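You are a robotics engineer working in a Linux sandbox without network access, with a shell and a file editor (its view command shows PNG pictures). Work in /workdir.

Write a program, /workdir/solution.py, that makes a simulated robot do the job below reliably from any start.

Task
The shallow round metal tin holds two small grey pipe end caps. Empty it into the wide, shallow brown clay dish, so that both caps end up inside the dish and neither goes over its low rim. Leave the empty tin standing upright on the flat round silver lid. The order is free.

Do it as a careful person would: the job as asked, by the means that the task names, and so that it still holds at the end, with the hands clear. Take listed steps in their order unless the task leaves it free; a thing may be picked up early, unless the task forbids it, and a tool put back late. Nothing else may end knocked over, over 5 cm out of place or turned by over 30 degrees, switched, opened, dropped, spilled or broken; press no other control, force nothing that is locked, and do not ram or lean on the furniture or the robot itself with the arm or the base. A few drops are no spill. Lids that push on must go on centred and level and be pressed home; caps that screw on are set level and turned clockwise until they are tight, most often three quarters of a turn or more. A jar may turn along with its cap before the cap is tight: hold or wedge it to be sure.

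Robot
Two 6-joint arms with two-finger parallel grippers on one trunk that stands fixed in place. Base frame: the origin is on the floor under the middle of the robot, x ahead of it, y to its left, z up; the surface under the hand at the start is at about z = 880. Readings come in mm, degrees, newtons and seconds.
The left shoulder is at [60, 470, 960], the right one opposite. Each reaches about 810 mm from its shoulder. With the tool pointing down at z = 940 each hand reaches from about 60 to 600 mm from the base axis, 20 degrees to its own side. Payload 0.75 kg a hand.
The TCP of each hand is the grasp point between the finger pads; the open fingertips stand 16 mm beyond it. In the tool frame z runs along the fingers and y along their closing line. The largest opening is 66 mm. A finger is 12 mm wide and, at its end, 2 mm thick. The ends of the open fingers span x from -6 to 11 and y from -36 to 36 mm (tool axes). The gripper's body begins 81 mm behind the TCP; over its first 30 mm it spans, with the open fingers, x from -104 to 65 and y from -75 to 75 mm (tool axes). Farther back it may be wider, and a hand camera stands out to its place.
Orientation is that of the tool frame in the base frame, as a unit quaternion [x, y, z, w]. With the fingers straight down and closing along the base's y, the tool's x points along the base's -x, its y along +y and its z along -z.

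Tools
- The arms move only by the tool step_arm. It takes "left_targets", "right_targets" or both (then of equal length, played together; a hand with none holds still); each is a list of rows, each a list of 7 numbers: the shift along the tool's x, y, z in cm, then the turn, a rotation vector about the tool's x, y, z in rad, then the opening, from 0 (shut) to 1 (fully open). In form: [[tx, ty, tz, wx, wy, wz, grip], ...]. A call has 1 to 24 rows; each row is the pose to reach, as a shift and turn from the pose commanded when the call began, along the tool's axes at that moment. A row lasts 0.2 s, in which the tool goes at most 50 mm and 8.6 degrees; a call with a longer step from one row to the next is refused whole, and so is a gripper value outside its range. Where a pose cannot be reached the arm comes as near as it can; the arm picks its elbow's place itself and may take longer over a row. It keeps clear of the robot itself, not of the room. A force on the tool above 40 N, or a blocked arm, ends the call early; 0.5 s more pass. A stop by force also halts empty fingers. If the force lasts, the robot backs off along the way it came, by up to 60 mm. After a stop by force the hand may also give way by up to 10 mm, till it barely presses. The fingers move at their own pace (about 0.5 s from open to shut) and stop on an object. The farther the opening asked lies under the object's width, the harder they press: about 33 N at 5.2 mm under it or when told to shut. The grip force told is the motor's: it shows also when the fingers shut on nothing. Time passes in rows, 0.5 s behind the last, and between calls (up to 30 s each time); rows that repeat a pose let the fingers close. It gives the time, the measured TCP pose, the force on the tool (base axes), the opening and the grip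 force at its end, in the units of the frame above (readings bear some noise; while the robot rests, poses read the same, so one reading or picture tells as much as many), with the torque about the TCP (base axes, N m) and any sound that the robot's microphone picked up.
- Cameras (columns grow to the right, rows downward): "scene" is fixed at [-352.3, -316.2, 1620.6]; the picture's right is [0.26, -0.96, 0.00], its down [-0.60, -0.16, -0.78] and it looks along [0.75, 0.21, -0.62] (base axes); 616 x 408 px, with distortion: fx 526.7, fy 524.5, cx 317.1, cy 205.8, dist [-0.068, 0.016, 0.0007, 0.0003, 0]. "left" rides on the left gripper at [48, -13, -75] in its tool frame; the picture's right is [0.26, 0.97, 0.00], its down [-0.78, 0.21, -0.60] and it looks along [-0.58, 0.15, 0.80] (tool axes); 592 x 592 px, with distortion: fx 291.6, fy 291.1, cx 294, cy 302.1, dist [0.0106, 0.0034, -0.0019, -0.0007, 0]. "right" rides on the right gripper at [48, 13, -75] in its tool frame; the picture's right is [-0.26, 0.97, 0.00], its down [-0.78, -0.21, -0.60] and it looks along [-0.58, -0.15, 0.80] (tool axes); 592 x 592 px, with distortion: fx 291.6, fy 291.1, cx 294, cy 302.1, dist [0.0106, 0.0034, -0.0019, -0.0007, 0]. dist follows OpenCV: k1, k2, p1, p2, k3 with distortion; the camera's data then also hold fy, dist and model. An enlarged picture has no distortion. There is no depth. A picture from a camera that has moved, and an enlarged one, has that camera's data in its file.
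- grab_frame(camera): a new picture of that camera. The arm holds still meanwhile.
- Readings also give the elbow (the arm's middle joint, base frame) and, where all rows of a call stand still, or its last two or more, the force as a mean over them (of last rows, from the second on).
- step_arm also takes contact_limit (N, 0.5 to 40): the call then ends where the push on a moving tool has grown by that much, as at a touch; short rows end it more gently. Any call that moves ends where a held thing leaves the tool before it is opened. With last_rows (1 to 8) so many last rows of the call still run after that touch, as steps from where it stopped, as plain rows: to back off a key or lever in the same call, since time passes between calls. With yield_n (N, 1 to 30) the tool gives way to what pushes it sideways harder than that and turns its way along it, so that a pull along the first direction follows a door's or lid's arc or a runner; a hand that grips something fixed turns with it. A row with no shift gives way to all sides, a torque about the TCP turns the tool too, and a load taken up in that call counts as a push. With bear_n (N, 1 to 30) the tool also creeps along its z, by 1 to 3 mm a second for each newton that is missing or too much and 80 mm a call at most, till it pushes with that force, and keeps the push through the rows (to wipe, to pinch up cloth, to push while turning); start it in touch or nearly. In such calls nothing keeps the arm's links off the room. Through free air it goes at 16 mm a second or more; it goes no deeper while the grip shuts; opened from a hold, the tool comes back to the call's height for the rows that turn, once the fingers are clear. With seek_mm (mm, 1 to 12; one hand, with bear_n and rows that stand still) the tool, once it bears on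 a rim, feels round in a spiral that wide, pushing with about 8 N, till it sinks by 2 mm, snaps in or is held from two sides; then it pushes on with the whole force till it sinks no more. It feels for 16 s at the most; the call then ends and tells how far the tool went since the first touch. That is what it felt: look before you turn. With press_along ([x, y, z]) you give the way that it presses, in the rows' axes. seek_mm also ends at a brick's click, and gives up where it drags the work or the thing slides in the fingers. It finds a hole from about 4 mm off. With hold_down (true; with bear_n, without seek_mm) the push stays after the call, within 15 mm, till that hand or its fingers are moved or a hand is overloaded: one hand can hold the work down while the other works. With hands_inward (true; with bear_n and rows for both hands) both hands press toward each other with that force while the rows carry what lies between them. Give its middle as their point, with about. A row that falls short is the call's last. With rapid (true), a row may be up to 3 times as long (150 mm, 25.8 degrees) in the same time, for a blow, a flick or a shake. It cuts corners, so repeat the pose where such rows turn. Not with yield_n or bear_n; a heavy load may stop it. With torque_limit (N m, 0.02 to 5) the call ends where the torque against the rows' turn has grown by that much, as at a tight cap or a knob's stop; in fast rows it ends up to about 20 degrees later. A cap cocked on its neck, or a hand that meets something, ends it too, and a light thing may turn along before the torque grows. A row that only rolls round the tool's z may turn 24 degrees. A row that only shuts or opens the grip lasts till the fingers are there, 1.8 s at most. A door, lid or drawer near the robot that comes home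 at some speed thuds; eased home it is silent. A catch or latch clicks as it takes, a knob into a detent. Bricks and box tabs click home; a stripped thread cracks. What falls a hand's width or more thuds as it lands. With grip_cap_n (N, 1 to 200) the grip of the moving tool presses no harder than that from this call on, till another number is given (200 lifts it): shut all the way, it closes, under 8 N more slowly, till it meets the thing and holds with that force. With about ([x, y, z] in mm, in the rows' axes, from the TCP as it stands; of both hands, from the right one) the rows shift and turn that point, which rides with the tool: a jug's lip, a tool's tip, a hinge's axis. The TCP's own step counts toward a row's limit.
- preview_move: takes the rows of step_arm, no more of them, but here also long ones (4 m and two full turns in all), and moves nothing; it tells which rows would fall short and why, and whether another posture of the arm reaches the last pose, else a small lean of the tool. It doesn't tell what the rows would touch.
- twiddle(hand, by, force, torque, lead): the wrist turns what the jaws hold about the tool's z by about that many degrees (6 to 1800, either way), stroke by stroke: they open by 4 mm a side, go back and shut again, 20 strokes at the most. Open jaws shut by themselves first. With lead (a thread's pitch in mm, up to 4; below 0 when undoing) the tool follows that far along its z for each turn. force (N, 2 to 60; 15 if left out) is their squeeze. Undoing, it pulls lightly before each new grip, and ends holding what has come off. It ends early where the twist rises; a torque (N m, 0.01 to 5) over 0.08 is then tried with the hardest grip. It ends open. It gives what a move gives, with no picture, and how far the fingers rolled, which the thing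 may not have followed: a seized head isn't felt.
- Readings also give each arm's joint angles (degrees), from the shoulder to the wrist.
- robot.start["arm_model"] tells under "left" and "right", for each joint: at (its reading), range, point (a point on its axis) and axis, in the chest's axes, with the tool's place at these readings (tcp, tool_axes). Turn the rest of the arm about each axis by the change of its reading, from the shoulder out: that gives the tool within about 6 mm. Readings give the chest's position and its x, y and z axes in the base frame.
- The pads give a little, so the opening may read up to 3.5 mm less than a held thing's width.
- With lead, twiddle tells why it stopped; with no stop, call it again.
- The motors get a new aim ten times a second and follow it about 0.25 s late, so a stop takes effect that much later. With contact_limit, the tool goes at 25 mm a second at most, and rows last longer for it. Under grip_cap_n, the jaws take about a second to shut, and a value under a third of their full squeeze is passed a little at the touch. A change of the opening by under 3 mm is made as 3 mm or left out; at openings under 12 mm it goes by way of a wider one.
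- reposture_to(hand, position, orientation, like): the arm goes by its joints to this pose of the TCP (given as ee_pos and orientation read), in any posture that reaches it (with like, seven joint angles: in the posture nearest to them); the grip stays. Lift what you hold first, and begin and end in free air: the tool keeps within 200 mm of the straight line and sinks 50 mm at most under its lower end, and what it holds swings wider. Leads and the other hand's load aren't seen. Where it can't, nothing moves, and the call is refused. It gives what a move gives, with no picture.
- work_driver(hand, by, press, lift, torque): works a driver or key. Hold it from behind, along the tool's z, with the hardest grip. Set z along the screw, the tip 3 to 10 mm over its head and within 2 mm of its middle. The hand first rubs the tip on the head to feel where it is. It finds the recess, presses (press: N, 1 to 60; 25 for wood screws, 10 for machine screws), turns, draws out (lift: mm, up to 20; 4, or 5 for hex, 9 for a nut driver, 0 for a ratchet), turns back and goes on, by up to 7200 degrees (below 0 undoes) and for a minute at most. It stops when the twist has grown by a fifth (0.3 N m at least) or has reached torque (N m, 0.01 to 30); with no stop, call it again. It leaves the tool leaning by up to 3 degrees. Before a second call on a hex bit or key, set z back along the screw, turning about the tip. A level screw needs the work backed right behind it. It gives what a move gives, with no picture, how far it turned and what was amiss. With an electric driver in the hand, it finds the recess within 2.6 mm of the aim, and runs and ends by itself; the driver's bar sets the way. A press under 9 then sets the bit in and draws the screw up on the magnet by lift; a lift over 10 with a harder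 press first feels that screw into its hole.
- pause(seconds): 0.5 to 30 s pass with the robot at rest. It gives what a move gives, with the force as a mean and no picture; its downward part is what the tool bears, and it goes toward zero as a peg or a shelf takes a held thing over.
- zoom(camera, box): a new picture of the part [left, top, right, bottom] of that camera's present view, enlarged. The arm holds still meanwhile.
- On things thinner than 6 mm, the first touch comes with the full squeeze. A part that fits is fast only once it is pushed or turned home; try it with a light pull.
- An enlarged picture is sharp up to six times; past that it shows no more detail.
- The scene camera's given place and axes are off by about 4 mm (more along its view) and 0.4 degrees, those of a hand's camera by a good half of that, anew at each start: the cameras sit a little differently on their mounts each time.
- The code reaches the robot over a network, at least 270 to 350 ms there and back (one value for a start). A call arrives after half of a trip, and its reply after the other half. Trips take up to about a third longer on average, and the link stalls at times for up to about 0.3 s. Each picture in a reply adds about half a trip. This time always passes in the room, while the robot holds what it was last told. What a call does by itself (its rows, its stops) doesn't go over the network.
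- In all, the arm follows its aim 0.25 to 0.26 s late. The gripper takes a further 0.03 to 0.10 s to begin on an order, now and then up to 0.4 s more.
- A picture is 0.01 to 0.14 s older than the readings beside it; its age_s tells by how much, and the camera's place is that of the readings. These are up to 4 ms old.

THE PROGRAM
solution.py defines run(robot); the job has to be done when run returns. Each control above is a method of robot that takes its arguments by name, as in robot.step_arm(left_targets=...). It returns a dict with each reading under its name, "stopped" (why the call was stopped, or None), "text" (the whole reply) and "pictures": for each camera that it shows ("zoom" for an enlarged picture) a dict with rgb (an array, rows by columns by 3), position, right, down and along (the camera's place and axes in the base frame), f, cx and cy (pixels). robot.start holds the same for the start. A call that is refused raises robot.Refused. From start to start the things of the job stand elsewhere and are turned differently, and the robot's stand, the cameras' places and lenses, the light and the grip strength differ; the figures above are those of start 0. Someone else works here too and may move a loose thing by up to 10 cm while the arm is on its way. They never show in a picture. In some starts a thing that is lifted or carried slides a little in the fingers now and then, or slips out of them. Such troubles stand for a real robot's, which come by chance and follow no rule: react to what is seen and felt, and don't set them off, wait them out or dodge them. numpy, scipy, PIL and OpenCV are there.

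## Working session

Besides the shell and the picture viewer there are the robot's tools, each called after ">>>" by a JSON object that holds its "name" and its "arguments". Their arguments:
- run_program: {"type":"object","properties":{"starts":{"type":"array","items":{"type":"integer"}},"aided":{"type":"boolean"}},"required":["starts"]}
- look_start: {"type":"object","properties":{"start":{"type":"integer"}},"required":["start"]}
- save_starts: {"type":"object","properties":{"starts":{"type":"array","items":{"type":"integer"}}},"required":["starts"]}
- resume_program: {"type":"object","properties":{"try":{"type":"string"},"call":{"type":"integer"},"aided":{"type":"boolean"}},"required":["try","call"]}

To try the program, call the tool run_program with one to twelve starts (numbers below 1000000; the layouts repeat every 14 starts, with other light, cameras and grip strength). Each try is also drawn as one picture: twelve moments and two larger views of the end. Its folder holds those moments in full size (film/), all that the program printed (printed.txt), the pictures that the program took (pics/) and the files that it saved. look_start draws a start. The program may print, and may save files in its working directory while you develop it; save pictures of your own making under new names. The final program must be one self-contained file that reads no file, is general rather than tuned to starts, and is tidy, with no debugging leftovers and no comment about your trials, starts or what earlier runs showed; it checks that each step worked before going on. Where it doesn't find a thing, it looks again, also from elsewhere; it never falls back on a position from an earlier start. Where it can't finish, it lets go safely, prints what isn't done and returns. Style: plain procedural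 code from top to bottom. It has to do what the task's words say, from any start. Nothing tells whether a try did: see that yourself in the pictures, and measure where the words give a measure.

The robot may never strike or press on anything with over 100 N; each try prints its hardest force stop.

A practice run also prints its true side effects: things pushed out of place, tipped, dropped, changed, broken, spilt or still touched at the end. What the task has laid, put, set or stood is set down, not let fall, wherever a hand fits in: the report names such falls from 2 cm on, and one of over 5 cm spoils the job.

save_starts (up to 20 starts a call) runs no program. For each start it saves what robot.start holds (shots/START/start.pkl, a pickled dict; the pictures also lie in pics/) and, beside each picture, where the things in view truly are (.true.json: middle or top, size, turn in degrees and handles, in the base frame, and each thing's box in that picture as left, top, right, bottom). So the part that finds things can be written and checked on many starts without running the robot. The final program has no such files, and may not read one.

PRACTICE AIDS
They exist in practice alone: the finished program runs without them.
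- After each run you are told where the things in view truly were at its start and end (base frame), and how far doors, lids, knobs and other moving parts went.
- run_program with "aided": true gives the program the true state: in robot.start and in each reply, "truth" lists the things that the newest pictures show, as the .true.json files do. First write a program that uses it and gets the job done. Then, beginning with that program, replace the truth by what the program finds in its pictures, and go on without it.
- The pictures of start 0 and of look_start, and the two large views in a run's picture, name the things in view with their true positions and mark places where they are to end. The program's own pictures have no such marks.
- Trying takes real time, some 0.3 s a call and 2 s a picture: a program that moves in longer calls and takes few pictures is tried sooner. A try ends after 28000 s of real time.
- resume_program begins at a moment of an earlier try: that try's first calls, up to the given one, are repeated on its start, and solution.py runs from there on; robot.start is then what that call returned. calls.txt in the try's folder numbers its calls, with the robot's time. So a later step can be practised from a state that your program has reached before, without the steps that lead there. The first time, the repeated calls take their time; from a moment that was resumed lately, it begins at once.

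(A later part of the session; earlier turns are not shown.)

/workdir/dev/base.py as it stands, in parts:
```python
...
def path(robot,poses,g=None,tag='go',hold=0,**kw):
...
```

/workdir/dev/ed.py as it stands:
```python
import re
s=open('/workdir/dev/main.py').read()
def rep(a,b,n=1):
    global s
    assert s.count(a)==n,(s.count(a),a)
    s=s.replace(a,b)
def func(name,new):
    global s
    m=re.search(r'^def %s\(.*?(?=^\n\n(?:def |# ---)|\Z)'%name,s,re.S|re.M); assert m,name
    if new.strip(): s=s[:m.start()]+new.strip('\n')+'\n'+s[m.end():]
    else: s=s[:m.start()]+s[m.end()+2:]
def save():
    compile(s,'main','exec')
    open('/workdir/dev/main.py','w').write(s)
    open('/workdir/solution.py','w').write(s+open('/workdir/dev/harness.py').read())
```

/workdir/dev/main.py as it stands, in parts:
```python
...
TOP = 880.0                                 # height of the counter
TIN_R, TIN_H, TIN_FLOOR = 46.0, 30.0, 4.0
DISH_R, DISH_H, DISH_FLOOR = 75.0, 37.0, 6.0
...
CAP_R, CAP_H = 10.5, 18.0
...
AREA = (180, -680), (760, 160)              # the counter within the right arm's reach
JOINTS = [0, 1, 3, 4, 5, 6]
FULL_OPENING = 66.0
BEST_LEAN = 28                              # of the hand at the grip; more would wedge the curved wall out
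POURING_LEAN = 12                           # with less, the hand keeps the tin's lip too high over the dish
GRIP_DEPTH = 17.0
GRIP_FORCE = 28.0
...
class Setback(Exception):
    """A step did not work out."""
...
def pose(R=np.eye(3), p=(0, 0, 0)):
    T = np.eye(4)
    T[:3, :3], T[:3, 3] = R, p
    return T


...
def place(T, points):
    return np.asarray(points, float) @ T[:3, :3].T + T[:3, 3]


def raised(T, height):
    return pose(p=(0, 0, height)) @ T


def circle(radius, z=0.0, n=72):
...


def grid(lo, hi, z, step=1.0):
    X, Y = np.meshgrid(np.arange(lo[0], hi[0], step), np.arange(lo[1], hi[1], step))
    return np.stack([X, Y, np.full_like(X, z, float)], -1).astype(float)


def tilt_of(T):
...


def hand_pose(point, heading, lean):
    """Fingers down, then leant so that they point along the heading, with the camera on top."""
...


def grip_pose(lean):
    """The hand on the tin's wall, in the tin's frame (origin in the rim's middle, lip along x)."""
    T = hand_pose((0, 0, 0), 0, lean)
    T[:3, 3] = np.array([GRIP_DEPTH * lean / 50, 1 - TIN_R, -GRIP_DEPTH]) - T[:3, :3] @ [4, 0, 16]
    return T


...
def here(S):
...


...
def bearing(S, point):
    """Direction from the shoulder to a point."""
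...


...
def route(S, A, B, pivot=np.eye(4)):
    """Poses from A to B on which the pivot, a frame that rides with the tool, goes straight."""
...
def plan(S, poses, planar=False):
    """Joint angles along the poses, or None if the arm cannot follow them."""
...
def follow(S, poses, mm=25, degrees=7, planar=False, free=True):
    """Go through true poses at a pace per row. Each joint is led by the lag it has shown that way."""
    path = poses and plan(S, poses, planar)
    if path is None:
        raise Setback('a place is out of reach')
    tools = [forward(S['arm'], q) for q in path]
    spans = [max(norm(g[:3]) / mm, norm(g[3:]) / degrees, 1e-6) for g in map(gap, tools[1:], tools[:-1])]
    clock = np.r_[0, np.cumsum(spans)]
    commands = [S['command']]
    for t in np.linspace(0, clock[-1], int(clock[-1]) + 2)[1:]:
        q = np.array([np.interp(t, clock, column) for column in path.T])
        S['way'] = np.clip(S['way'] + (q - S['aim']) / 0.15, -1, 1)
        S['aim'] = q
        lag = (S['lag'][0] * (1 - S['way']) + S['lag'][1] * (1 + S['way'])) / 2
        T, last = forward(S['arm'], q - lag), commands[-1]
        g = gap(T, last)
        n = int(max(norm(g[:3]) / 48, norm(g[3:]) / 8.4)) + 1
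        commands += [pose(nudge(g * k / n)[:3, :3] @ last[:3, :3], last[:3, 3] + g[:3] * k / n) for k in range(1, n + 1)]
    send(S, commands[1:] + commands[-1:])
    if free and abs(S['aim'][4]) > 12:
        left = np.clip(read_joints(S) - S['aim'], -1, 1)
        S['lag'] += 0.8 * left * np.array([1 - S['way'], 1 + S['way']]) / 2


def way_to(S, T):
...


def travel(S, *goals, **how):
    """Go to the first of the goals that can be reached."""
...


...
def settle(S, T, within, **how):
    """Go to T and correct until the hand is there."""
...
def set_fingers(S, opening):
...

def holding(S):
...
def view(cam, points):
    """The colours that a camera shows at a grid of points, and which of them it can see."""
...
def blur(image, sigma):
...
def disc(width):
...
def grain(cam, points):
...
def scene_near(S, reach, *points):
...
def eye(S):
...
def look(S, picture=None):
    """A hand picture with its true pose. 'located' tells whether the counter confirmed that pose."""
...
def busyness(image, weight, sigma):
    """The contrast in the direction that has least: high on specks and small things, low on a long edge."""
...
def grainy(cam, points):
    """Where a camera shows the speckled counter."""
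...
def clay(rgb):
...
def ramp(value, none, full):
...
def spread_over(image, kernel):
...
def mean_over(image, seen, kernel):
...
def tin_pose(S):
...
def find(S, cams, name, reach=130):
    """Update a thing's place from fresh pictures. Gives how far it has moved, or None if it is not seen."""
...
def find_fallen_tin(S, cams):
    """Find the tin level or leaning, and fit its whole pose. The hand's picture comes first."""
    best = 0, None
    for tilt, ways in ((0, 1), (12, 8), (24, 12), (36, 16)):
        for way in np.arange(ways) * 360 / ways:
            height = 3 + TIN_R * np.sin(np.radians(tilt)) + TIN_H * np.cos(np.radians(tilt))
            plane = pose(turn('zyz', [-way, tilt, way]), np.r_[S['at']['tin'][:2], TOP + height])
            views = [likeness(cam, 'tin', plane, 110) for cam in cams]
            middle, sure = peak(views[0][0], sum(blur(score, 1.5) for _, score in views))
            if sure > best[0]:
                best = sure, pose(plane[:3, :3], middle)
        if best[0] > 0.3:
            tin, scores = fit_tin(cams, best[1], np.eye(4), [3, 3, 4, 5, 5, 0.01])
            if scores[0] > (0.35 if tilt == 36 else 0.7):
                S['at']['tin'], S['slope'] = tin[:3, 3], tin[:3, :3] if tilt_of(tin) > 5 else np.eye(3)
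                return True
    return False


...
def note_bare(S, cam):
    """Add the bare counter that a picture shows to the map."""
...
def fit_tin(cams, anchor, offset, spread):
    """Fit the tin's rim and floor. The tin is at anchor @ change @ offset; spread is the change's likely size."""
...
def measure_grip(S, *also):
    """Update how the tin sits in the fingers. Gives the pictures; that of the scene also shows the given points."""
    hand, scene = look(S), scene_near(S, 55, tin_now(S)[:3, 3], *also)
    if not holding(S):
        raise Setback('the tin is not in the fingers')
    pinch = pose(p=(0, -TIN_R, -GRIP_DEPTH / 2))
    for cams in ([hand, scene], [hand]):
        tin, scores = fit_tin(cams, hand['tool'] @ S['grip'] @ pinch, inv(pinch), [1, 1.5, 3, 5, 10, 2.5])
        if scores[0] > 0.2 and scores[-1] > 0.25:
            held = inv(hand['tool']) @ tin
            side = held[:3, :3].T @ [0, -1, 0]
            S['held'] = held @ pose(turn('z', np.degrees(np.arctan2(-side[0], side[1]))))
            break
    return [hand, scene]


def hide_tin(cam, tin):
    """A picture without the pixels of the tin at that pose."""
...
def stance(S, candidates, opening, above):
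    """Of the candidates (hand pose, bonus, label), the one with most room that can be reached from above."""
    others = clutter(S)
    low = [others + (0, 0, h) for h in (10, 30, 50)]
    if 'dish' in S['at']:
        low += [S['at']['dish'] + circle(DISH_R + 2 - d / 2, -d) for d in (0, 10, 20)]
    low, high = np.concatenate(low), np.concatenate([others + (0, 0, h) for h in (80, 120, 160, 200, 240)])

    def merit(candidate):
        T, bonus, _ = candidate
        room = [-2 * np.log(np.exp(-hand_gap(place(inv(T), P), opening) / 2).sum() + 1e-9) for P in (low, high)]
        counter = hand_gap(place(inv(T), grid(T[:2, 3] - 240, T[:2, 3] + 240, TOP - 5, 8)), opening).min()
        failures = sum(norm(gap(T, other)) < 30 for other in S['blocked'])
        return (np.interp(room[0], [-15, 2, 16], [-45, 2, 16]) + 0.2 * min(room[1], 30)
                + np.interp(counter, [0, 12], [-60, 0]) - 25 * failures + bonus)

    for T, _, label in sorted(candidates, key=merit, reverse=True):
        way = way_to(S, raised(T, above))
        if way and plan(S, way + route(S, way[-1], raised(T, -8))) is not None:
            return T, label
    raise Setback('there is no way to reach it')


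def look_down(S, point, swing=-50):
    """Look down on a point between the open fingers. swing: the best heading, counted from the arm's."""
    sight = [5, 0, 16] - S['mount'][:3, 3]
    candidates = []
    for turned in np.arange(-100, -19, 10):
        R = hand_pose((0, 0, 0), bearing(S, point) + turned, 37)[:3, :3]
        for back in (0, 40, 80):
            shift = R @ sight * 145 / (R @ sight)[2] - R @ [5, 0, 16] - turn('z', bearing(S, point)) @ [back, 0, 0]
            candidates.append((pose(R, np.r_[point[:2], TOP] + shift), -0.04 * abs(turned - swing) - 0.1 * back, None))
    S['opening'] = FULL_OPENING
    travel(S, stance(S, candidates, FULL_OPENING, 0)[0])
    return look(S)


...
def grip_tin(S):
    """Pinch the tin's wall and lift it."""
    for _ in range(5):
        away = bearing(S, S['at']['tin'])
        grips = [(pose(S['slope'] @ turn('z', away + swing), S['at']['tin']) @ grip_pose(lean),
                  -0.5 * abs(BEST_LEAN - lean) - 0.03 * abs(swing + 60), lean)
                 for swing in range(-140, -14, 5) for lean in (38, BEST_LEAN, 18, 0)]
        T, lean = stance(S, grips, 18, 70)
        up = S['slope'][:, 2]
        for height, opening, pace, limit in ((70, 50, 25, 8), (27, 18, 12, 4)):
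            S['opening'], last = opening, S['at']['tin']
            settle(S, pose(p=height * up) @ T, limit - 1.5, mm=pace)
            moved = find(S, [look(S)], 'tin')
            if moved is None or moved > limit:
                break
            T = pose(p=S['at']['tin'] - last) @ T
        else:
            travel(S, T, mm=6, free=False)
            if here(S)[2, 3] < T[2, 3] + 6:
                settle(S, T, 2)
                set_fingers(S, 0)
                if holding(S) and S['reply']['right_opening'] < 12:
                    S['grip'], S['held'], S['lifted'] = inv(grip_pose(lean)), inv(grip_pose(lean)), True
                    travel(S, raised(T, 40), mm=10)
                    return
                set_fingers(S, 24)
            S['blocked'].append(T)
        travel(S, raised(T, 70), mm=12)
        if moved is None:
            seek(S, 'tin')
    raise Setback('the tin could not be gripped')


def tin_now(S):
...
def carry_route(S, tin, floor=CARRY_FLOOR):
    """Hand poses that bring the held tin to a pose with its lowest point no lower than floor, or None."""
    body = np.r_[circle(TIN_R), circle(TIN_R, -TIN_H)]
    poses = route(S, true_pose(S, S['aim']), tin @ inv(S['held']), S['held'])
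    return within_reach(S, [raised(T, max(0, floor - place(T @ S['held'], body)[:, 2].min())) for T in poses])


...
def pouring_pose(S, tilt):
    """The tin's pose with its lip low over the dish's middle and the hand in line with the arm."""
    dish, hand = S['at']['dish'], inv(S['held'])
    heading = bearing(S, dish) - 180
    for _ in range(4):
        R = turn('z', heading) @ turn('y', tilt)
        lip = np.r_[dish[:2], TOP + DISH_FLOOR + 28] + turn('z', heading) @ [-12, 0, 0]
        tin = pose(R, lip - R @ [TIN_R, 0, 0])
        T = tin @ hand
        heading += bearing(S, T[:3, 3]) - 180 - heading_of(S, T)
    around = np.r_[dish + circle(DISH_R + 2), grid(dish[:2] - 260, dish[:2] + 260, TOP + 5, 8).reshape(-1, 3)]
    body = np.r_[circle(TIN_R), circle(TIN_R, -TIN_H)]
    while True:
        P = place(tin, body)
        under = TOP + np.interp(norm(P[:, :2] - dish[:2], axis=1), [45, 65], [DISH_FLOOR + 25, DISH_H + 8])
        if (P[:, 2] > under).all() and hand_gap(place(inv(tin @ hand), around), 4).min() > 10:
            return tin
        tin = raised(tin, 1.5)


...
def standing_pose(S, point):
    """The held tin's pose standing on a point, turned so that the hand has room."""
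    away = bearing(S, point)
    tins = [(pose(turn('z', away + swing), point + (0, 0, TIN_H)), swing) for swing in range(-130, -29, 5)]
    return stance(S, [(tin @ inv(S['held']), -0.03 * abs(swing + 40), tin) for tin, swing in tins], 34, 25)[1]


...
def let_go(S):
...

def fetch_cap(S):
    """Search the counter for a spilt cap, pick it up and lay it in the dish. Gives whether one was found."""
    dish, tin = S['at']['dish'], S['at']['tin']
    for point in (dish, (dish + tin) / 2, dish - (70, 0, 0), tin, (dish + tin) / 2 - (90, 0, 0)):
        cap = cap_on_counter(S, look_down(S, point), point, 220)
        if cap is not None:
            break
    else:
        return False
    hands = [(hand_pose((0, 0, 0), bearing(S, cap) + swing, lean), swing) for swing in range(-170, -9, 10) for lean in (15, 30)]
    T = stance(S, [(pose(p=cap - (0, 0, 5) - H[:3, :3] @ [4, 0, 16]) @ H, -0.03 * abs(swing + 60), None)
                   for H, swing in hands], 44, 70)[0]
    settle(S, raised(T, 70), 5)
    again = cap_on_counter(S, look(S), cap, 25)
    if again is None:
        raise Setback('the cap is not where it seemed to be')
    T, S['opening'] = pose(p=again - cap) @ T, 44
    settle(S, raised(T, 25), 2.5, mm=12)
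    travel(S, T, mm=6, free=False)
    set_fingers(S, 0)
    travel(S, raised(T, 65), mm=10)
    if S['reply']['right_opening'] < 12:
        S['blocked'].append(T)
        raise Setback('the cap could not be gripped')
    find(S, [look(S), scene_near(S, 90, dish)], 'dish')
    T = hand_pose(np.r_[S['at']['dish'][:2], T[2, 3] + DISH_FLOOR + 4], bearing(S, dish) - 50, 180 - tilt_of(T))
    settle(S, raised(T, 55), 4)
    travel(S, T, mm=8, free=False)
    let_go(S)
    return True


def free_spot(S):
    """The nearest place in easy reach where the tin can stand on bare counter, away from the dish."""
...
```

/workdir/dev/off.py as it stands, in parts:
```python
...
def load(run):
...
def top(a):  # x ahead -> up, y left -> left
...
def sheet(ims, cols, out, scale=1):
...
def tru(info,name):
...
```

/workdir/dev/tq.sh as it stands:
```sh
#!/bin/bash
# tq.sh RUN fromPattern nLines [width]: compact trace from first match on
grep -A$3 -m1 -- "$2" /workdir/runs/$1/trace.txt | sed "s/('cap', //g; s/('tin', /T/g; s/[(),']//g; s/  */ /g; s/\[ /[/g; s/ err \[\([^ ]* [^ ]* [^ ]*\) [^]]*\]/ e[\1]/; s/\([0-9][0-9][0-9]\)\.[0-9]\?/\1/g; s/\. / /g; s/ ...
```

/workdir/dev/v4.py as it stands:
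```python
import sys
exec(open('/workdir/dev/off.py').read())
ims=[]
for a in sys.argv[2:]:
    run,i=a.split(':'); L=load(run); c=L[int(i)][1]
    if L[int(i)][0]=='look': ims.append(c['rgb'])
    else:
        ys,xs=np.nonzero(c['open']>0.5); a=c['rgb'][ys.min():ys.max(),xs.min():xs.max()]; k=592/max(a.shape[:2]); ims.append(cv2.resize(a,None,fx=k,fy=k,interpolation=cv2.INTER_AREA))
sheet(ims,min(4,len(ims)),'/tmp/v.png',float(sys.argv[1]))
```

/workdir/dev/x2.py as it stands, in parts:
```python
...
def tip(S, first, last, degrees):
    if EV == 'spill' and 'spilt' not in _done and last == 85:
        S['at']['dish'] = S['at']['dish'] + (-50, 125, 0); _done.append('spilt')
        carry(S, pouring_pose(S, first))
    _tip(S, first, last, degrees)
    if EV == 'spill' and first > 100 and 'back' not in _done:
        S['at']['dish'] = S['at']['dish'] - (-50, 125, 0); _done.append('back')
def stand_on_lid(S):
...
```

```bash
cd /workdir && dev/tq.sh 019_start49 "== fetch_cap" 60 | grep -v -E "find|== seek|== take_stock|rim" | head -34; for s in 50 51; do grep -B5 -A3 "SETBACK.*out of reach" runs/019_start$s/trace.txt | head -9| sed "s/[(),']//g; s/  */ /g" | cut -c1-140; done
```

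```text
== fetch_cap t 122
 stance -18 lean 37
 move c63 t126 [405 -310 1035] e[-0.8 -0 1] op 65.6 Fz 3.7
 look #29 True [[396 -256 891] 90 [379 -311 891] 90 T[447 -40.0 899] 0]
 cap_on_counter [275 -285 889 ]
 stance -21 lean 15
 move c65 t131 [269 -284 970] e[1.3 -1.4 2.2] op 65.6 Fz 0.0
 look #31 True [[396 -256 891] 90 [379 -311 891] 90 T[447 -40.0 899] 0]
 cap_on_counter [265 -305 889 ]
 move c67 t135 [257 -303 922] e[-0.4 -0.2 -0.7] op 43.7 Fz 1.6
 move c68 t137 [257 -302 899] e[-0.2 -0.1 1.4] op 43.7 Fz 7.7
 move c70 t141 [257 -303 964] e[-0.7 -0.2 0.8] op 0.0 Fz -10.1
 SETBACK in fetch_cap the cap could not be gripped
== recover t 141
 move c72 t144 [255 -299 989 ] e[-0.2 1.9 -1] op 34.0 Fz -9.4
 stance -3 lean 37
 move c73 t148 [394 -54.8 1032] e[-2.6 0.7 -1.9] op 66.0 Fz -6.5
 look #33 True [[396 -256 891] 90 [379 -311 891] 90 T[447 -40.0 899] 0]
 stance -18 lean 37
 move c76 t156 [407 -311 1032] e[0.9 -0.5 -2] op 66.0 Fz 4.0
 look #36 True [[396 -256 891] 90 [379 -311 891] 90 T[447 -40.0 899] 0]
 caps_in_dish 0
 tin_is_empty True
 stance -27 lean 37
 move c78 t160 [381 -303 1035 ] e[0.6 -0.1 0.2] op 66.0 Fz -6.4
 look #38 True [[396 -256 891] 90 [379 -311 891] 90 T[447 -40.0 899] 0]
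 caps_in_dish 0
 take_stock 2 np.True_ np.True_
== fetch_cap t 159
 stance -18 lean 37
 move c81 t164 [405 -312 1035] e[-0.9 -1.7 0.5] op 66.0 Fz 2.5
 look #41 True [[396 -256 891] 90 [379 -311 891] 90 T[447 -40.0 899] 0]
 cap_on_counter [275 -286 889 ]
 stance 19 lean 15
 caps_in_dish 6
 find lid 1 [384.9 12.7 884. ] 0.15 next 0.09 NONE [lid [441.0 -9.0 882.0] 0]
 take_stock 0 True np.False_
== grip_tin call 51 t 114.9
 stance -25 lean 1
 SETBACK in grip_tin a place is out of reach
== recover call 51 t 114.9
== take_stock call 51 t 114.9
== seek call 51 t 114.9
 caps_in_dish 2
 find lid 1 [499.3 -38.7 884. ] 1.61 next 0.10 moved 0 [lid [494.0 -37.0 882.0] 0]
 take_stock 0 True False
== grip_tin call 49 t 111.8
 stance 22 lean 15
 SETBACK in grip_tin a place is out of reach
== recover call 49 t 111.8
== take_stock call 49 t 111.8
== seek call 49 t 111.8
```

```bash
cd /workdir && for d in runs/0{08,11,12,13,15,16,18}_*; do [ -f $d/trace.txt ] && grep -h "find \(tin\|dish\|lid\) 1 " $d/trace.txt | awk -v d=$d '{for(i=1;i<=NF;i++) if($i=="moved" && $(i+1)>15) print d, $2, $(i+1)}'; done | head; grep -n "look #" runs/019_start46/trace.txt | tail -12 | cut -c1-20 | tr '\n' ' '; grep "cap_on" runs/019_start46/trace.txt | tr '\n' ' '; python dev/v4.py 0.6 019_start49:29 019_start49:38 019_start46:27 019_start46:13
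```

```text
runs/011_start19 lid 194
runs/012_start19 lid 194
runs/013_start47 lid 211
runs/013_start55 tin 37
248:  look #78 True  255:  look #81 True  259:  look #83 True  271:  look #85 True  278:  look #88 True  284:  look #90 True  291:  look #93 True  295:  look #95 True  308:  look #97 True  315:  look #100 True 321:  look #102 True 326:  look #104 True    cap_on_counter [ 290.4 -251.3  889. ]    cap_on_counter [ 285.4 -268.3  889. ]    cap_on_counter [ 290.8 -248.   889. ]    cap_on_counter None    cap_on_counter [ 289.  -307.5  889. ]    cap_on_counter [ 279.6 -312.4  889. ]    cap_on_counter [ 286.9 -306.3  889. ]    cap_on_counter [ 279.7 -314.   889. ] 
```

View /tmp/v.png

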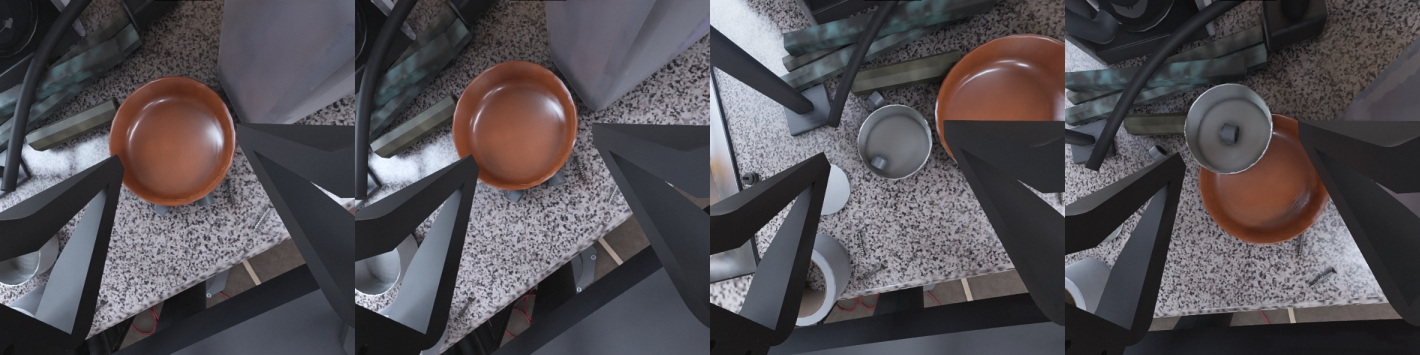

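```bash
cd /workdir && cat > dev/c1.py <<'E'
import sys
exec(open('/workdir/dev/off.py').read())
def state(L, upto):
    G=grid(*AREA,TOP); S={'map':(G,np.zeros(G.shape[:2],np.float32)),'bare':np.zeros(G.shape[:2],np.uint8),'slope':np.eye(3),'held':None}
    note_bare(S,L[0][1])
    for i,(k,c,info) in enumerate(L[:upto+1]):
        if k=='look' and c['located'] and info['held'] is None:
            note_bare(S,c); S['at']=info['at']; yield i,S,c,info
def capscore(S, hand):
    G, known = S['map']
    rgb, seen = view(hide_tin(hand, tin_pose(S)), G)
    texture, orange = grain(hand, G)[0], clay(rgb)
    alike = blur(texture * known, 2.5) / np.sqrt(blur(texture ** 2, 2.5) * blur(known ** 2, 2.5) + 1e-6)
    seen &= ~orange
    core, ring = 1.0 * disc(15), 1.0 * (disc(55) - np.pad(disc(35), 10))
    grey = np.log(rgb.mean(2) + 10)
    shade = mean_over(grey, seen, core) - mean_over(grey, seen & (alike > 0.5), ring)
    rough = mean_over(np.abs(texture), seen, core) / np.maximum(mean_over(np.abs(texture), seen & (alike > 0.5), ring), 0.02)
    a=ramp(mean_over(alike > 0.5, seen, ring),0.3,0.7); b=ramp(mean_over(alike, seen, core),0.5,0.2); c=ramp(rough,1.0,0.6)
    d=ramp(spread_over(seen, core)/core.sum(),0.6,0.9)*ramp(spread_over(seen,ring)/ring.sum(),0.25,0.4)
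    e=ramp(shade,-1.0,-0.8)*ramp(shade,0.3,0.1)
    return G,a*b*c*d*e,(mean_over(alike > 0.5, seen, ring),mean_over(alike, seen, core),rough,shade),rgb
if __name__=='__main__':
    ims=[]
    for run,first,last in (('019_start49',26,48),('019_start46',13,90)):
        L=load(run)
        for i,S,c,info in state(L,last):
            if i<first or (run.endswith('46') and i not in (13,27,78,81,88,90)): continue
            G,s,parts,rgb=capscore(S,c); s=s*(norm(G-S['at']['dish'],axis=-1)<230)
            caps=[p for p in tru(info,'pipe end cap') if p[2]<892]
            k=np.unravel_index(s.argmax(),s.shape); o='%s %d best %.2f %s'%(run[-2:],i,s.max(),G[k][:2])
            for p in caps:
                m=norm(G[...,:2]-p[:2],axis=-1)<18; k=np.unravel_index(((s+1e-3*np.clip(2-parts[2]-parts[1],0,9))*m).argmax(),s.shape)
                o+=' | %s %.2f %s'%(p[:2],s[k],np.array([q[k] for q in parts]))
            print(o); im=rgb.copy(); im[...,1]+=s*200; ims.append(top(im[250:620,80:450]))
    sheet(ims[:12],4,'/tmp/v.png',0.85)
E
python dev/c1.py
```

```text
49 26 best 1.00 [ 374. -316.] | [ 396. -256.] 1.00 [ 0.98  0.07  0.57 -0.16] | [ 379. -311.] 1.00 [ 0.94  0.09  0.44 -0.08]
49 29 best 1.00 [ 366. -312.] | [ 396. -256.] 0.99 [ 1.    0.2   0.29 -0.13] | [ 379. -311.] 1.00 [ 1.   -0.12  0.6  -0.06]
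49 31 best 0.61 [ 294. -412.] | [ 396. -256.] 0.01 [ 0.91  0.46  0.98 -0.55] | [ 379. -311.] 0.02 [ 0.97  0.44  0.96 -0.29]
49 33 best 1.00 [ 555. -123.] | [ 396. -256.] 0.00 [ 0.06  0.   -0.   -0.24] | [ 379. -311.] 0.00 [-0.  0. -0.  0.]
49 36 best 1.00 [ 366. -312.] | [ 396. -256.] 0.86 [ 0.99  0.24  0.21 -0.12] | [ 379. -311.] 1.00 [ 1.   -0.07  0.59 -0.07]
49 38 best 1.00 [ 373. -315.] | [ 396. -256.] 1.00 [ 0.98  0.08  0.57 -0.13] | [ 379. -311.] 1.00 [ 0.94  0.1   0.43 -0.08]
49 41 best 1.00 [ 366. -312.] | [ 396. -256.] 1.00 [ 0.99  0.18  0.27 -0.1 ] | [ 379. -311.] 1.00 [ 0.98 -0.05  0.6  -0.06]
49 43 best 0.96 [ 357. -403.] | [ 396. -256.] 0.00 [-0. -0. -0.  0.] | [ 379. -311.] 0.02 [ 0.98  0.44  0.89 -0.52]
49 45 best 1.00 [ 555. -123.] | [ 396. -256.] 0.00 [-0. -0. -0.  0.] | [ 379. -311.] 0.00 [-0. -0. -0.  0.]
49 48 best 1.00 [ 366. -312.] | [ 396. -256.] 0.75 [ 1.    0.28  0.18 -0.13] | [ 379. -311.] 1.00 [ 0.99 -0.02  0.6  -0.07]
46 13 best 0.86 [ 526. -425.] | [ 524. -167.] 0.46 [ 0.52 -0.02  0.67  0.07]
46 27 best 0.88 [ 430. -168.] | [ 541. -158.] 0.13 [0.38 0.09 0.62 0.07]
46 78 best 1.00 [ 584. -262.] | [ 541. -158.] 0.00 [ 0.  0. -0.  0.]
46 81 best 1.00 [ 433. -166.] | [ 541. -158.] 0.25 [0.42 0.11 0.65 0.  ]
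46 88 best 1.00 [ 433. -166.] | [ 541. -158.] 0.24 [ 0.41  0.14  0.63 -0.03]
46 90 best 1.00 [ 583. -261.] | [ 541. -158.] 0.00 [ 0. -0. -0. -0.]
```

View /tmp/v.png

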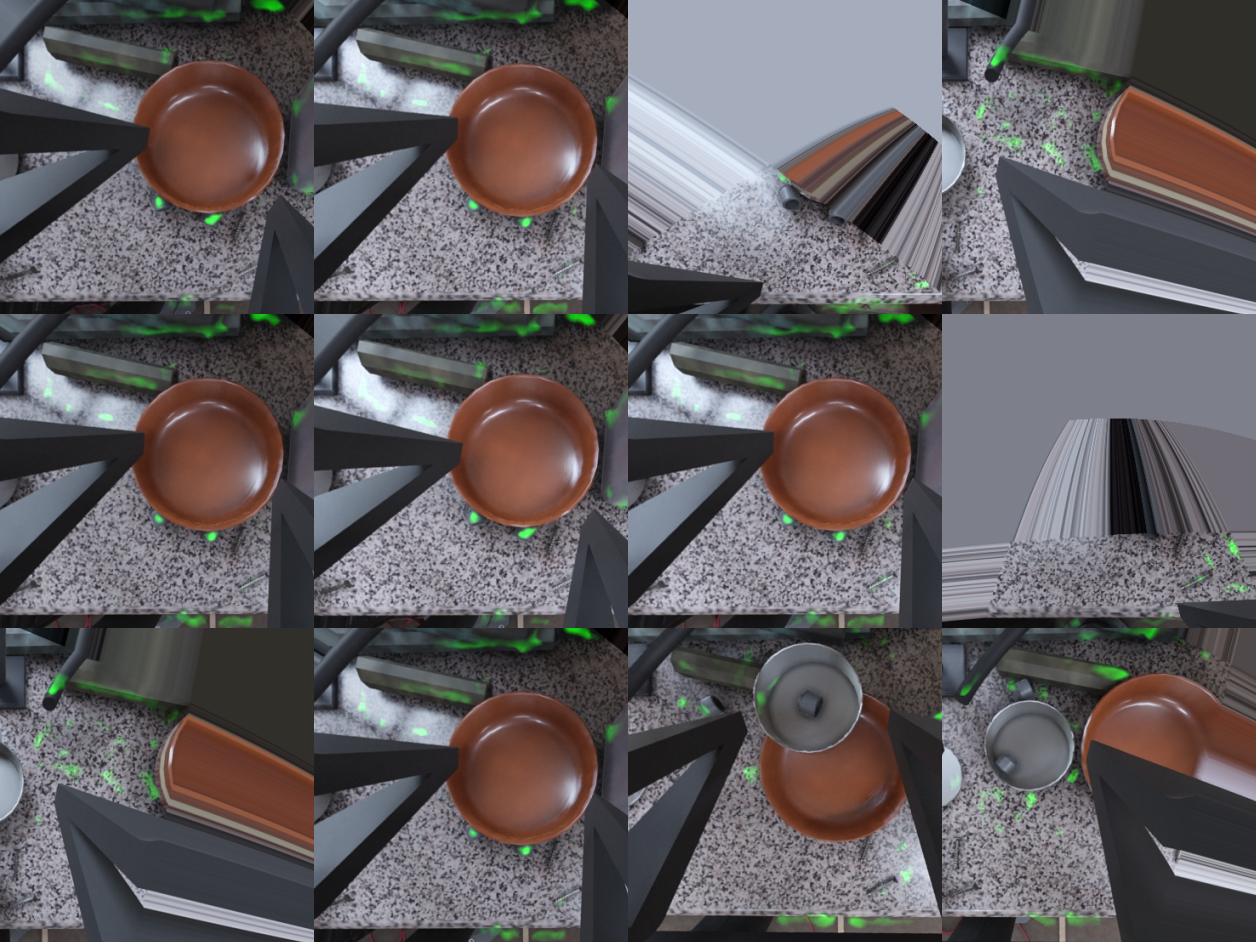

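```bash
cd /workdir
cat > dev/c2.py <<'E'
import sys
exec(open('/workdir/dev/off.py').read())
def blobs(S, hand, near, reach):
    G = grid(near[:2] - reach - 30, near[:2] + reach + 30, TOP + CAP_H / 2)
    rgb, seen = view(hide_tin(hand, tin_pose(S)), G)
    grey = np.log(rgb.mean(2) + 10)
    busy = busyness(blur(grey, 0.6) - blur(grey, 2.1), 1, 1.3)
    counter = grainy(hand, G)
    if not counter.any(): return [], rgb, counter
    smooth = cv2.medianBlur((busy < K * np.median(busy[counter])).astype(np.uint8), 5) > 0
    plain = cv2.morphologyEx(((smooth & ~clay(rgb)) | ~seen).astype(np.uint8), cv2.MORPH_OPEN, disc(W))
    n, labels, stats, _ = cv2.connectedComponentsWithStats(plain)
    out = []
    for k in range(1, n):
        if stats[k, 4] < 700 and stats[k, 2:4].max() < 36:
            blob = labels == k
            ring = (cv2.dilate(blob.astype(np.uint8), disc(35)) > cv2.dilate(blob.astype(np.uint8), disc(13))) & seen & ~clay(rgb)
            if (ring & counter).any() and norm(G[blob].mean(0)[:2] - near[:2]) < reach:
                out.append((G[blob].mean(0), stats[k, 4], grey[blob].mean() - np.median(grey[ring & counter]), counter[ring].mean()))
    return out, rgb, plain
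K, W = float(sys.argv[1]), int(sys.argv[2])
pos, neg, n = [], [], 0
for run in ['019_start49', '019_start46'] + [os.path.basename(d) for d in sorted(glob.glob('/workdir/runs/01[368]_*'))]:
    L = load(run)
    for i, (k, c, info) in enumerate(L):
        if k != 'look' or not c['located'] or info['held'] is not None or not {'tin', 'dish'} <= set(info['at']): continue
        if not 140 < c['tool'][2, 3] - 880 < 170 or (run[:3] == '019' and i > 50 and i not in (81, 88)): continue
        S = {'at': info['at'], 'slope': np.eye(3), 'held': None}; n += 1
        caps = [p for p in tru(info, 'pipe end cap') if p[2] < 892]
        for p, area, shade, ring in blobs(S, c, info['at']['dish'], 200)[0]:
            d = min([norm(p[:2] - q[:2]) for q in caps] + [99])
            (pos if d < 18 else neg).append((run[2:].replace('start', ''), i, (p - info['at']['dish'])[:2].round().astype(int).tolist(), int(area), round(float(shade), 2), round(float(ring), 2), round(float(d))))
print(n, 'pictures'); print('POS', *pos, sep='\n')
f = [x for x in neg if -0.7 < x[4] < 0.1 and x[5] > 0.8]
print('NEG', len(neg), 'after gates', len(f), *f[:14], sep='\n')
E
python dev/c2.py 0.5 9 | tr -d "',"
```

```text
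96 pictures
POS
(9_49 24 [-85 -3] 127 -0.16 1.0 9)
(9_49 24 [-67 55] 132 -0.12 1.0 10)
(9_49 26 [-81 -1] 184 -0.1 1.0 7)
(9_49 26 [-63 56] 197 -0.21 0.98 8)
(9_49 29 [-84 -2] 98 -0.09 1.0 9)
(9_49 29 [-66 57] 140 -0.14 1.0 10)
(9_49 36 [-83 -2] 129 -0.1 1.0 8)
(9_49 36 [-66 57] 128 -0.14 1.0 10)
(9_49 38 [-81 -1] 203 -0.1 1.0 7)
(9_49 38 [-63 57] 203 -0.18 0.99 8)
(9_49 41 [-85 -4] 57 0.03 0.98 10)
(9_49 41 [-66 57] 133 -0.13 1.0 10)
(9_49 48 [-83 -2] 140 -0.12 1.0 9)
(9_49 48 [-66 57] 123 -0.14 1.0 10)
(9_49 50 [-81 -1] 193 -0.09 1.0 7)
(9_49 50 [-63 57] 191 -0.18 0.99 7)
NEG
65
after gates
9
(9_46 81 [110 -120] 57 0.06 1.0 99)
(3_47 28 [124 -110] 57 0.08 1.0 99)
(3_47 28 [-29 -7] 66 -0.59 0.94 99)
(3_53 24 [53 77] 73 -0.03 0.96 99)
(3_53 24 [80 152] 57 0.06 0.88 99)
(6_59 24 [14 41] 57 -0.22 0.81 99)
(6_64 24 [70 166] 194 0.06 0.85 99)
(8_62 22 [-150 -74] 92 0.05 0.99 99)
(8_65 28 [44 169] 66 0.04 0.82 99)
```

```bash
cd /workdir && cp dev/main.py dev/main_019.py && python - <<'E'
exec(open('/workdir/dev/ed.py').read())
func('cap_on_counter','''
def cap_on_counter(S, hand, near, reach=200):
    """Where a small plain grey thing lies by itself on the speckled counter, or None."""
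    G = grid(near[:2] - reach, near[:2] + reach, TOP + CAP_H / 2)
    rgb, seen = view(hide_tin(hand, tin_pose(S)), G)
    grey, counter, orange = np.log(rgb.mean(2) + 10), grainy(hand, G), clay(rgb)
    if not counter.any():
        return None
    busy = busyness(blur(grey, 0.6) - blur(grey, 2.1), 1, 1.3)
    plain = cv2.medianBlur((busy < 0.5 * np.median(busy[counter])).astype(np.uint8), 5) & ~orange | ~seen
    _, labels, stats, _ = cv2.connectedComponentsWithStats(cv2.morphologyEx(plain, cv2.MORPH_OPEN, disc(9)))
    for label in np.flatnonzero((stats[:, cv2.CC_STAT_AREA] > 90) & (stats[:, 2:4].max(1) < 36)):
        middle = G[labels == label].mean(0)
        around = seen & ~orange & (np.abs(norm(G - middle, axis=-1) - 21) < 5)
        if around.any() and counter[around].mean() > 0.9 and norm(middle[:2] - S['at']['dish'][:2]) > DISH_R:
            if -0.7 < grey[labels == label].mean() - np.median(grey[around]) < 0:
                return middle
    return None
''')
func('fetch_cap','''
def fetch_cap(S):
    """Search the counter for a spilt cap, pick it up and lay it in the dish. Gives whether one was found."""
    dish, tin = S['at']['dish'], S['at']['tin']
    for point in (dish - (70, 0, 0), dish, (dish + tin) / 2, (dish + tin) / 2 - (90, 0, 0), tin):
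        cap = cap_on_counter(S, look_down(S, point), point)
        if cap is not None:
            break
    else:
        return False
    above = np.r_[15 * (cap - dish)[:2] / norm((cap - dish)[:2]), 25]       # clear of the dish's rim
    turns = [(hand_pose((0, 0, 0), bearing(S, cap) + swing, lean)[:3, :3], -0.03 * abs(swing + 60))
             for swing in range(-170, -19, 10) for lean in (15, 30)]
    T = stance(S, [(pose(R, cap - (0, 0, 4) - R @ FINGERTIP), bonus, None) for R, bonus in turns], 44, above)[0]
    S['opening'], over = 44, pose(p=above) @ T
    travel(S, raised(over, 45))
    look(S)
    settle(S, over, 2.5, mm=12)
    travel(S, T, mm=6, free=False)
    set_fingers(S, 0)
    follow(S, route(S, T, over) + route(S, over, raised(over, 35)), mm=10)
    if S['reply']['right_opening'] < 12:
        S['blocked'].append(T)
        raise Setback('the cap could not be gripped')
    T = hand_pose(np.r_[dish[:2], T[2, 3] + DISH_FLOOR + 4], bearing(S, dish) - 50, 180 - tilt_of(T))
    settle(S, raised(T, 50), 4)
    moved = find(S, [look(S), scene_near(S, 130, dish)], 'dish')
    T = T if moved is None else pose(p=S['at']['dish'] - dish) @ T
    travel(S, raised(T, 50))
    travel(S, T, mm=8, free=False)
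    let_go(S)
    return True
''')
rep("FULL_OPENING = 66.0\n","FULL_OPENING = 66.0\nFINGERTIP = np.array([4.0, 0, 16])          # in the tool's frame\nUP = np.array([0, 0, 1.0])\n")
rep("- T[:3, :3] @ [4, 0, 16]","- T[:3, :3] @ FINGERTIP")
rep("sight = [5, 0, 16] - S['mount'][:3, 3]","sight = FINGERTIP - S['mount'][:3, 3]")
rep("shift = R @ sight * 145 / (R @ sight)[2] - R @ [5, 0, 16] - turn","shift = R @ sight * 145 / (R @ sight)[2] - R @ FINGERTIP - turn")
rep("way = way_to(S, raised(T, above))","way = way_to(S, pose(p=above) @ T)")
rep("the one with most room that can be reached from above.","the roomiest that can be reached from that shift above it.")
rep("stance(S, candidates, FULL_OPENING, 0)[0]","stance(S, candidates, FULL_OPENING, 0 * UP)[0]")
rep("""        T, lean = stance(S, grips, 18, 70)
        up = S['slope'][:, 2]
""","""        up = S['slope'][:, 2]
        T, lean = stance(S, grips, 18, 75 * up)
""")
rep("34, 25)[1]","34, 25 * UP)[1]")
rep("        travel(S, raised(T, 70), mm=12)\n        if moved is None:","        travel(S, pose(p=70 * up) @ T, raised(here(S), 30), mm=12)\n        if moved is None:")
rep("""            tin, scores = fit_tin(cams, best[1], np.eye(4), [3, 3, 4, 5, 5, 0.01])
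""","""            lifts = [raised(best[1], h) for h in (0, 13, 26)]       # what was found may be a raised tin's floor
            tin, scores = max((fit_tin(cams, T, np.eye(4), [3, 3, 4, 5, 5, 0.01]) for T in lifts),
                              key=lambda fit: sum(fit[1]))
""")
save()
E
cat > dev/f1.py <<'E'
exec(open('/workdir/dev/off.py').read())
import re
for run in sorted(glob.glob('/workdir/runs/019*')):
    run=os.path.basename(run); L=load(run); t=open('/workdir/runs/%s/trace.txt'%run).read()
    ids=[int(x) for x in re.findall(r'look #(\d+) True[^\n]*\n(?:   rim[^\n]*\n)+   find_fallen_tin',t)][:3]
    for i in ids:
        S={'at':dict(L[i][2]['at'])}; ok=find_fallen_tin(S,[L[i][1],L[i+1][1]])
        T=[x for x in L[i][2]['truth'] if x['name']=='pad tin']
        print(run[-2:],i,ok,ok and (place(pose(S['slope'],S['at']['tin']),[0,0,-15]).round(),round(tilt_of(pose(S['slope'])))),T and (T[0]['centre'],T[0].get('tilt')))
E
python dev/f1.py
```

```text
46 13 True (array([ 524., -284.,  930.]), 0) ([516.0, -287.0, 932.0], 0)
46 27 True (array([ 484., -166.,  895.]), 0) ([476.0, -168.0, 895.0], 0)
46 49 True (array([454., -43., 899.]), 0) ([447.0, -45.0, 899.0], 0)
47 22 True (array([ 409., -124.,  900.]), 5) ([402.0, -134.0, 900.0], 6)
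47 39 True (array([446., -48., 899.]), 0) ([439.0, -59.0, 899.0], 0)
49 21 True (array([442., -39., 895.]), 0) ([447.0, -40.0, 899.0], 0)
49 33 True (array([442., -39., 895.]), 0) ([447.0, -40.0, 899.0], 0)
49 45 True (array([442., -39., 895.]), 0) ([447.0, -40.0, 899.0], 0)
50 18 True (array([425.,   5., 882.]), 17) ([467.0, -305.0, 899.0], 0)
50 25 False False ([467.0, -305.0, 899.0], 0)
50 28 False False ([467.0, -305.0, 899.0], 0)
51 19 True (array([ 460., -170.,  957.]), 32) ([492.0, -207.0, 916.0], 30)
51 26 True (array([ 497., -208.,  915.]), 30) ([492.0, -207.0, 916.0], 30)
51 53 True (array([495., -45., 897.]), 0) ([491.0, -43.0, 899.0], 0)
52 26 True (array([459., -36., 897.]), 0) ([453.0, -44.0, 899.0], 0)
```

```bash
cd /workdir && python - <<'E'
exec(open('/workdir/dev/ed.py').read())
rep("""    path = poses and plan(S, poses, planar)
""","""    if S['held'] is not None and not holding(S):
        raise Setback('the tin is not in the fingers')
    path = poses and plan(S, poses, planar)
""")
rep("""    hand, scene = look(S), scene_near(S, 55, tin_now(S)[:3, 3], *also)
    if not holding(S):
        raise Setback('the tin is not in the fingers')
""","""    hand, scene = look(S), scene_near(S, 55, tin_now(S)[:3, 3], *also)
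""")
rep("""            if scores[0] > (0.35 if tilt == 36 else 0.7):""","""            if scores[0] > (0.35 if tilt == 36 else 0.7) and place(tin, TIN_BODY)[:, 2].min() > TOP - 8:""")
rep("""    body = np.r_[circle(TIN_R), circle(TIN_R, -TIN_H)]
""","",2)
rep("place(T @ S['held'], body)","place(T @ S['held'], TIN_BODY)")
rep("P = place(tin, body)","P = place(tin, TIN_BODY)")
rep('''def grid(lo, hi, z, step=1.0):''','''TIN_BODY = np.r_[circle(TIN_R), circle(TIN_R, -TIN_H)]


def grid(lo, hi, z, step=1.0):''')
save()
E
grep -A12 "grab_frame" runs/019_start47/texts.txt | head -14 | cut -c1-80
sed -i "s/S\['at'\]\['dish'\] + (-50, 125, 0)/S['at']['dish'] + SP[_n]/; s/S\['at'\]\['dish'\] - (-50, 125, 0)/S['at']['dish'] - SP[_n]/" dev/x2.py
(cat dev/main.py dev/harness.py; echo "EVENTS={46:'ready',49:'spill',50:'after',47:'spill',48:'ready'}; SP={49:(-50,125,0),47:(-10,190,0)}"; cat dev/x2.py) > solution.py
```

```text
#10 grab_frame rows 0: taken
#11 step_arm rows 24: clock: 23.3
left_ee_pos: [396.8, 469.7, 1099.8]
left_orientation: [0.0, 1.0, 0.001, -0.004]
left_ft_force: [0.9, -0.5, 1.0]
left_torque: [0.04, 0.09, 0.0]
left_opening: 65.9
left_finger_force: 0.1
left_joint angles: [0.1, -3.6, 0.0, 86.6, -0.1, 97.5, 0.1]
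left_elbow: [100.8, 470.1, 1263.0]
right_ee_pos: [410.2, -231.7, 1034.3]
right_orientation: [0.939, -0.142, 0.311, 0.046]
right_ft_force: [8.9, 13.5, 2.6]
--
```

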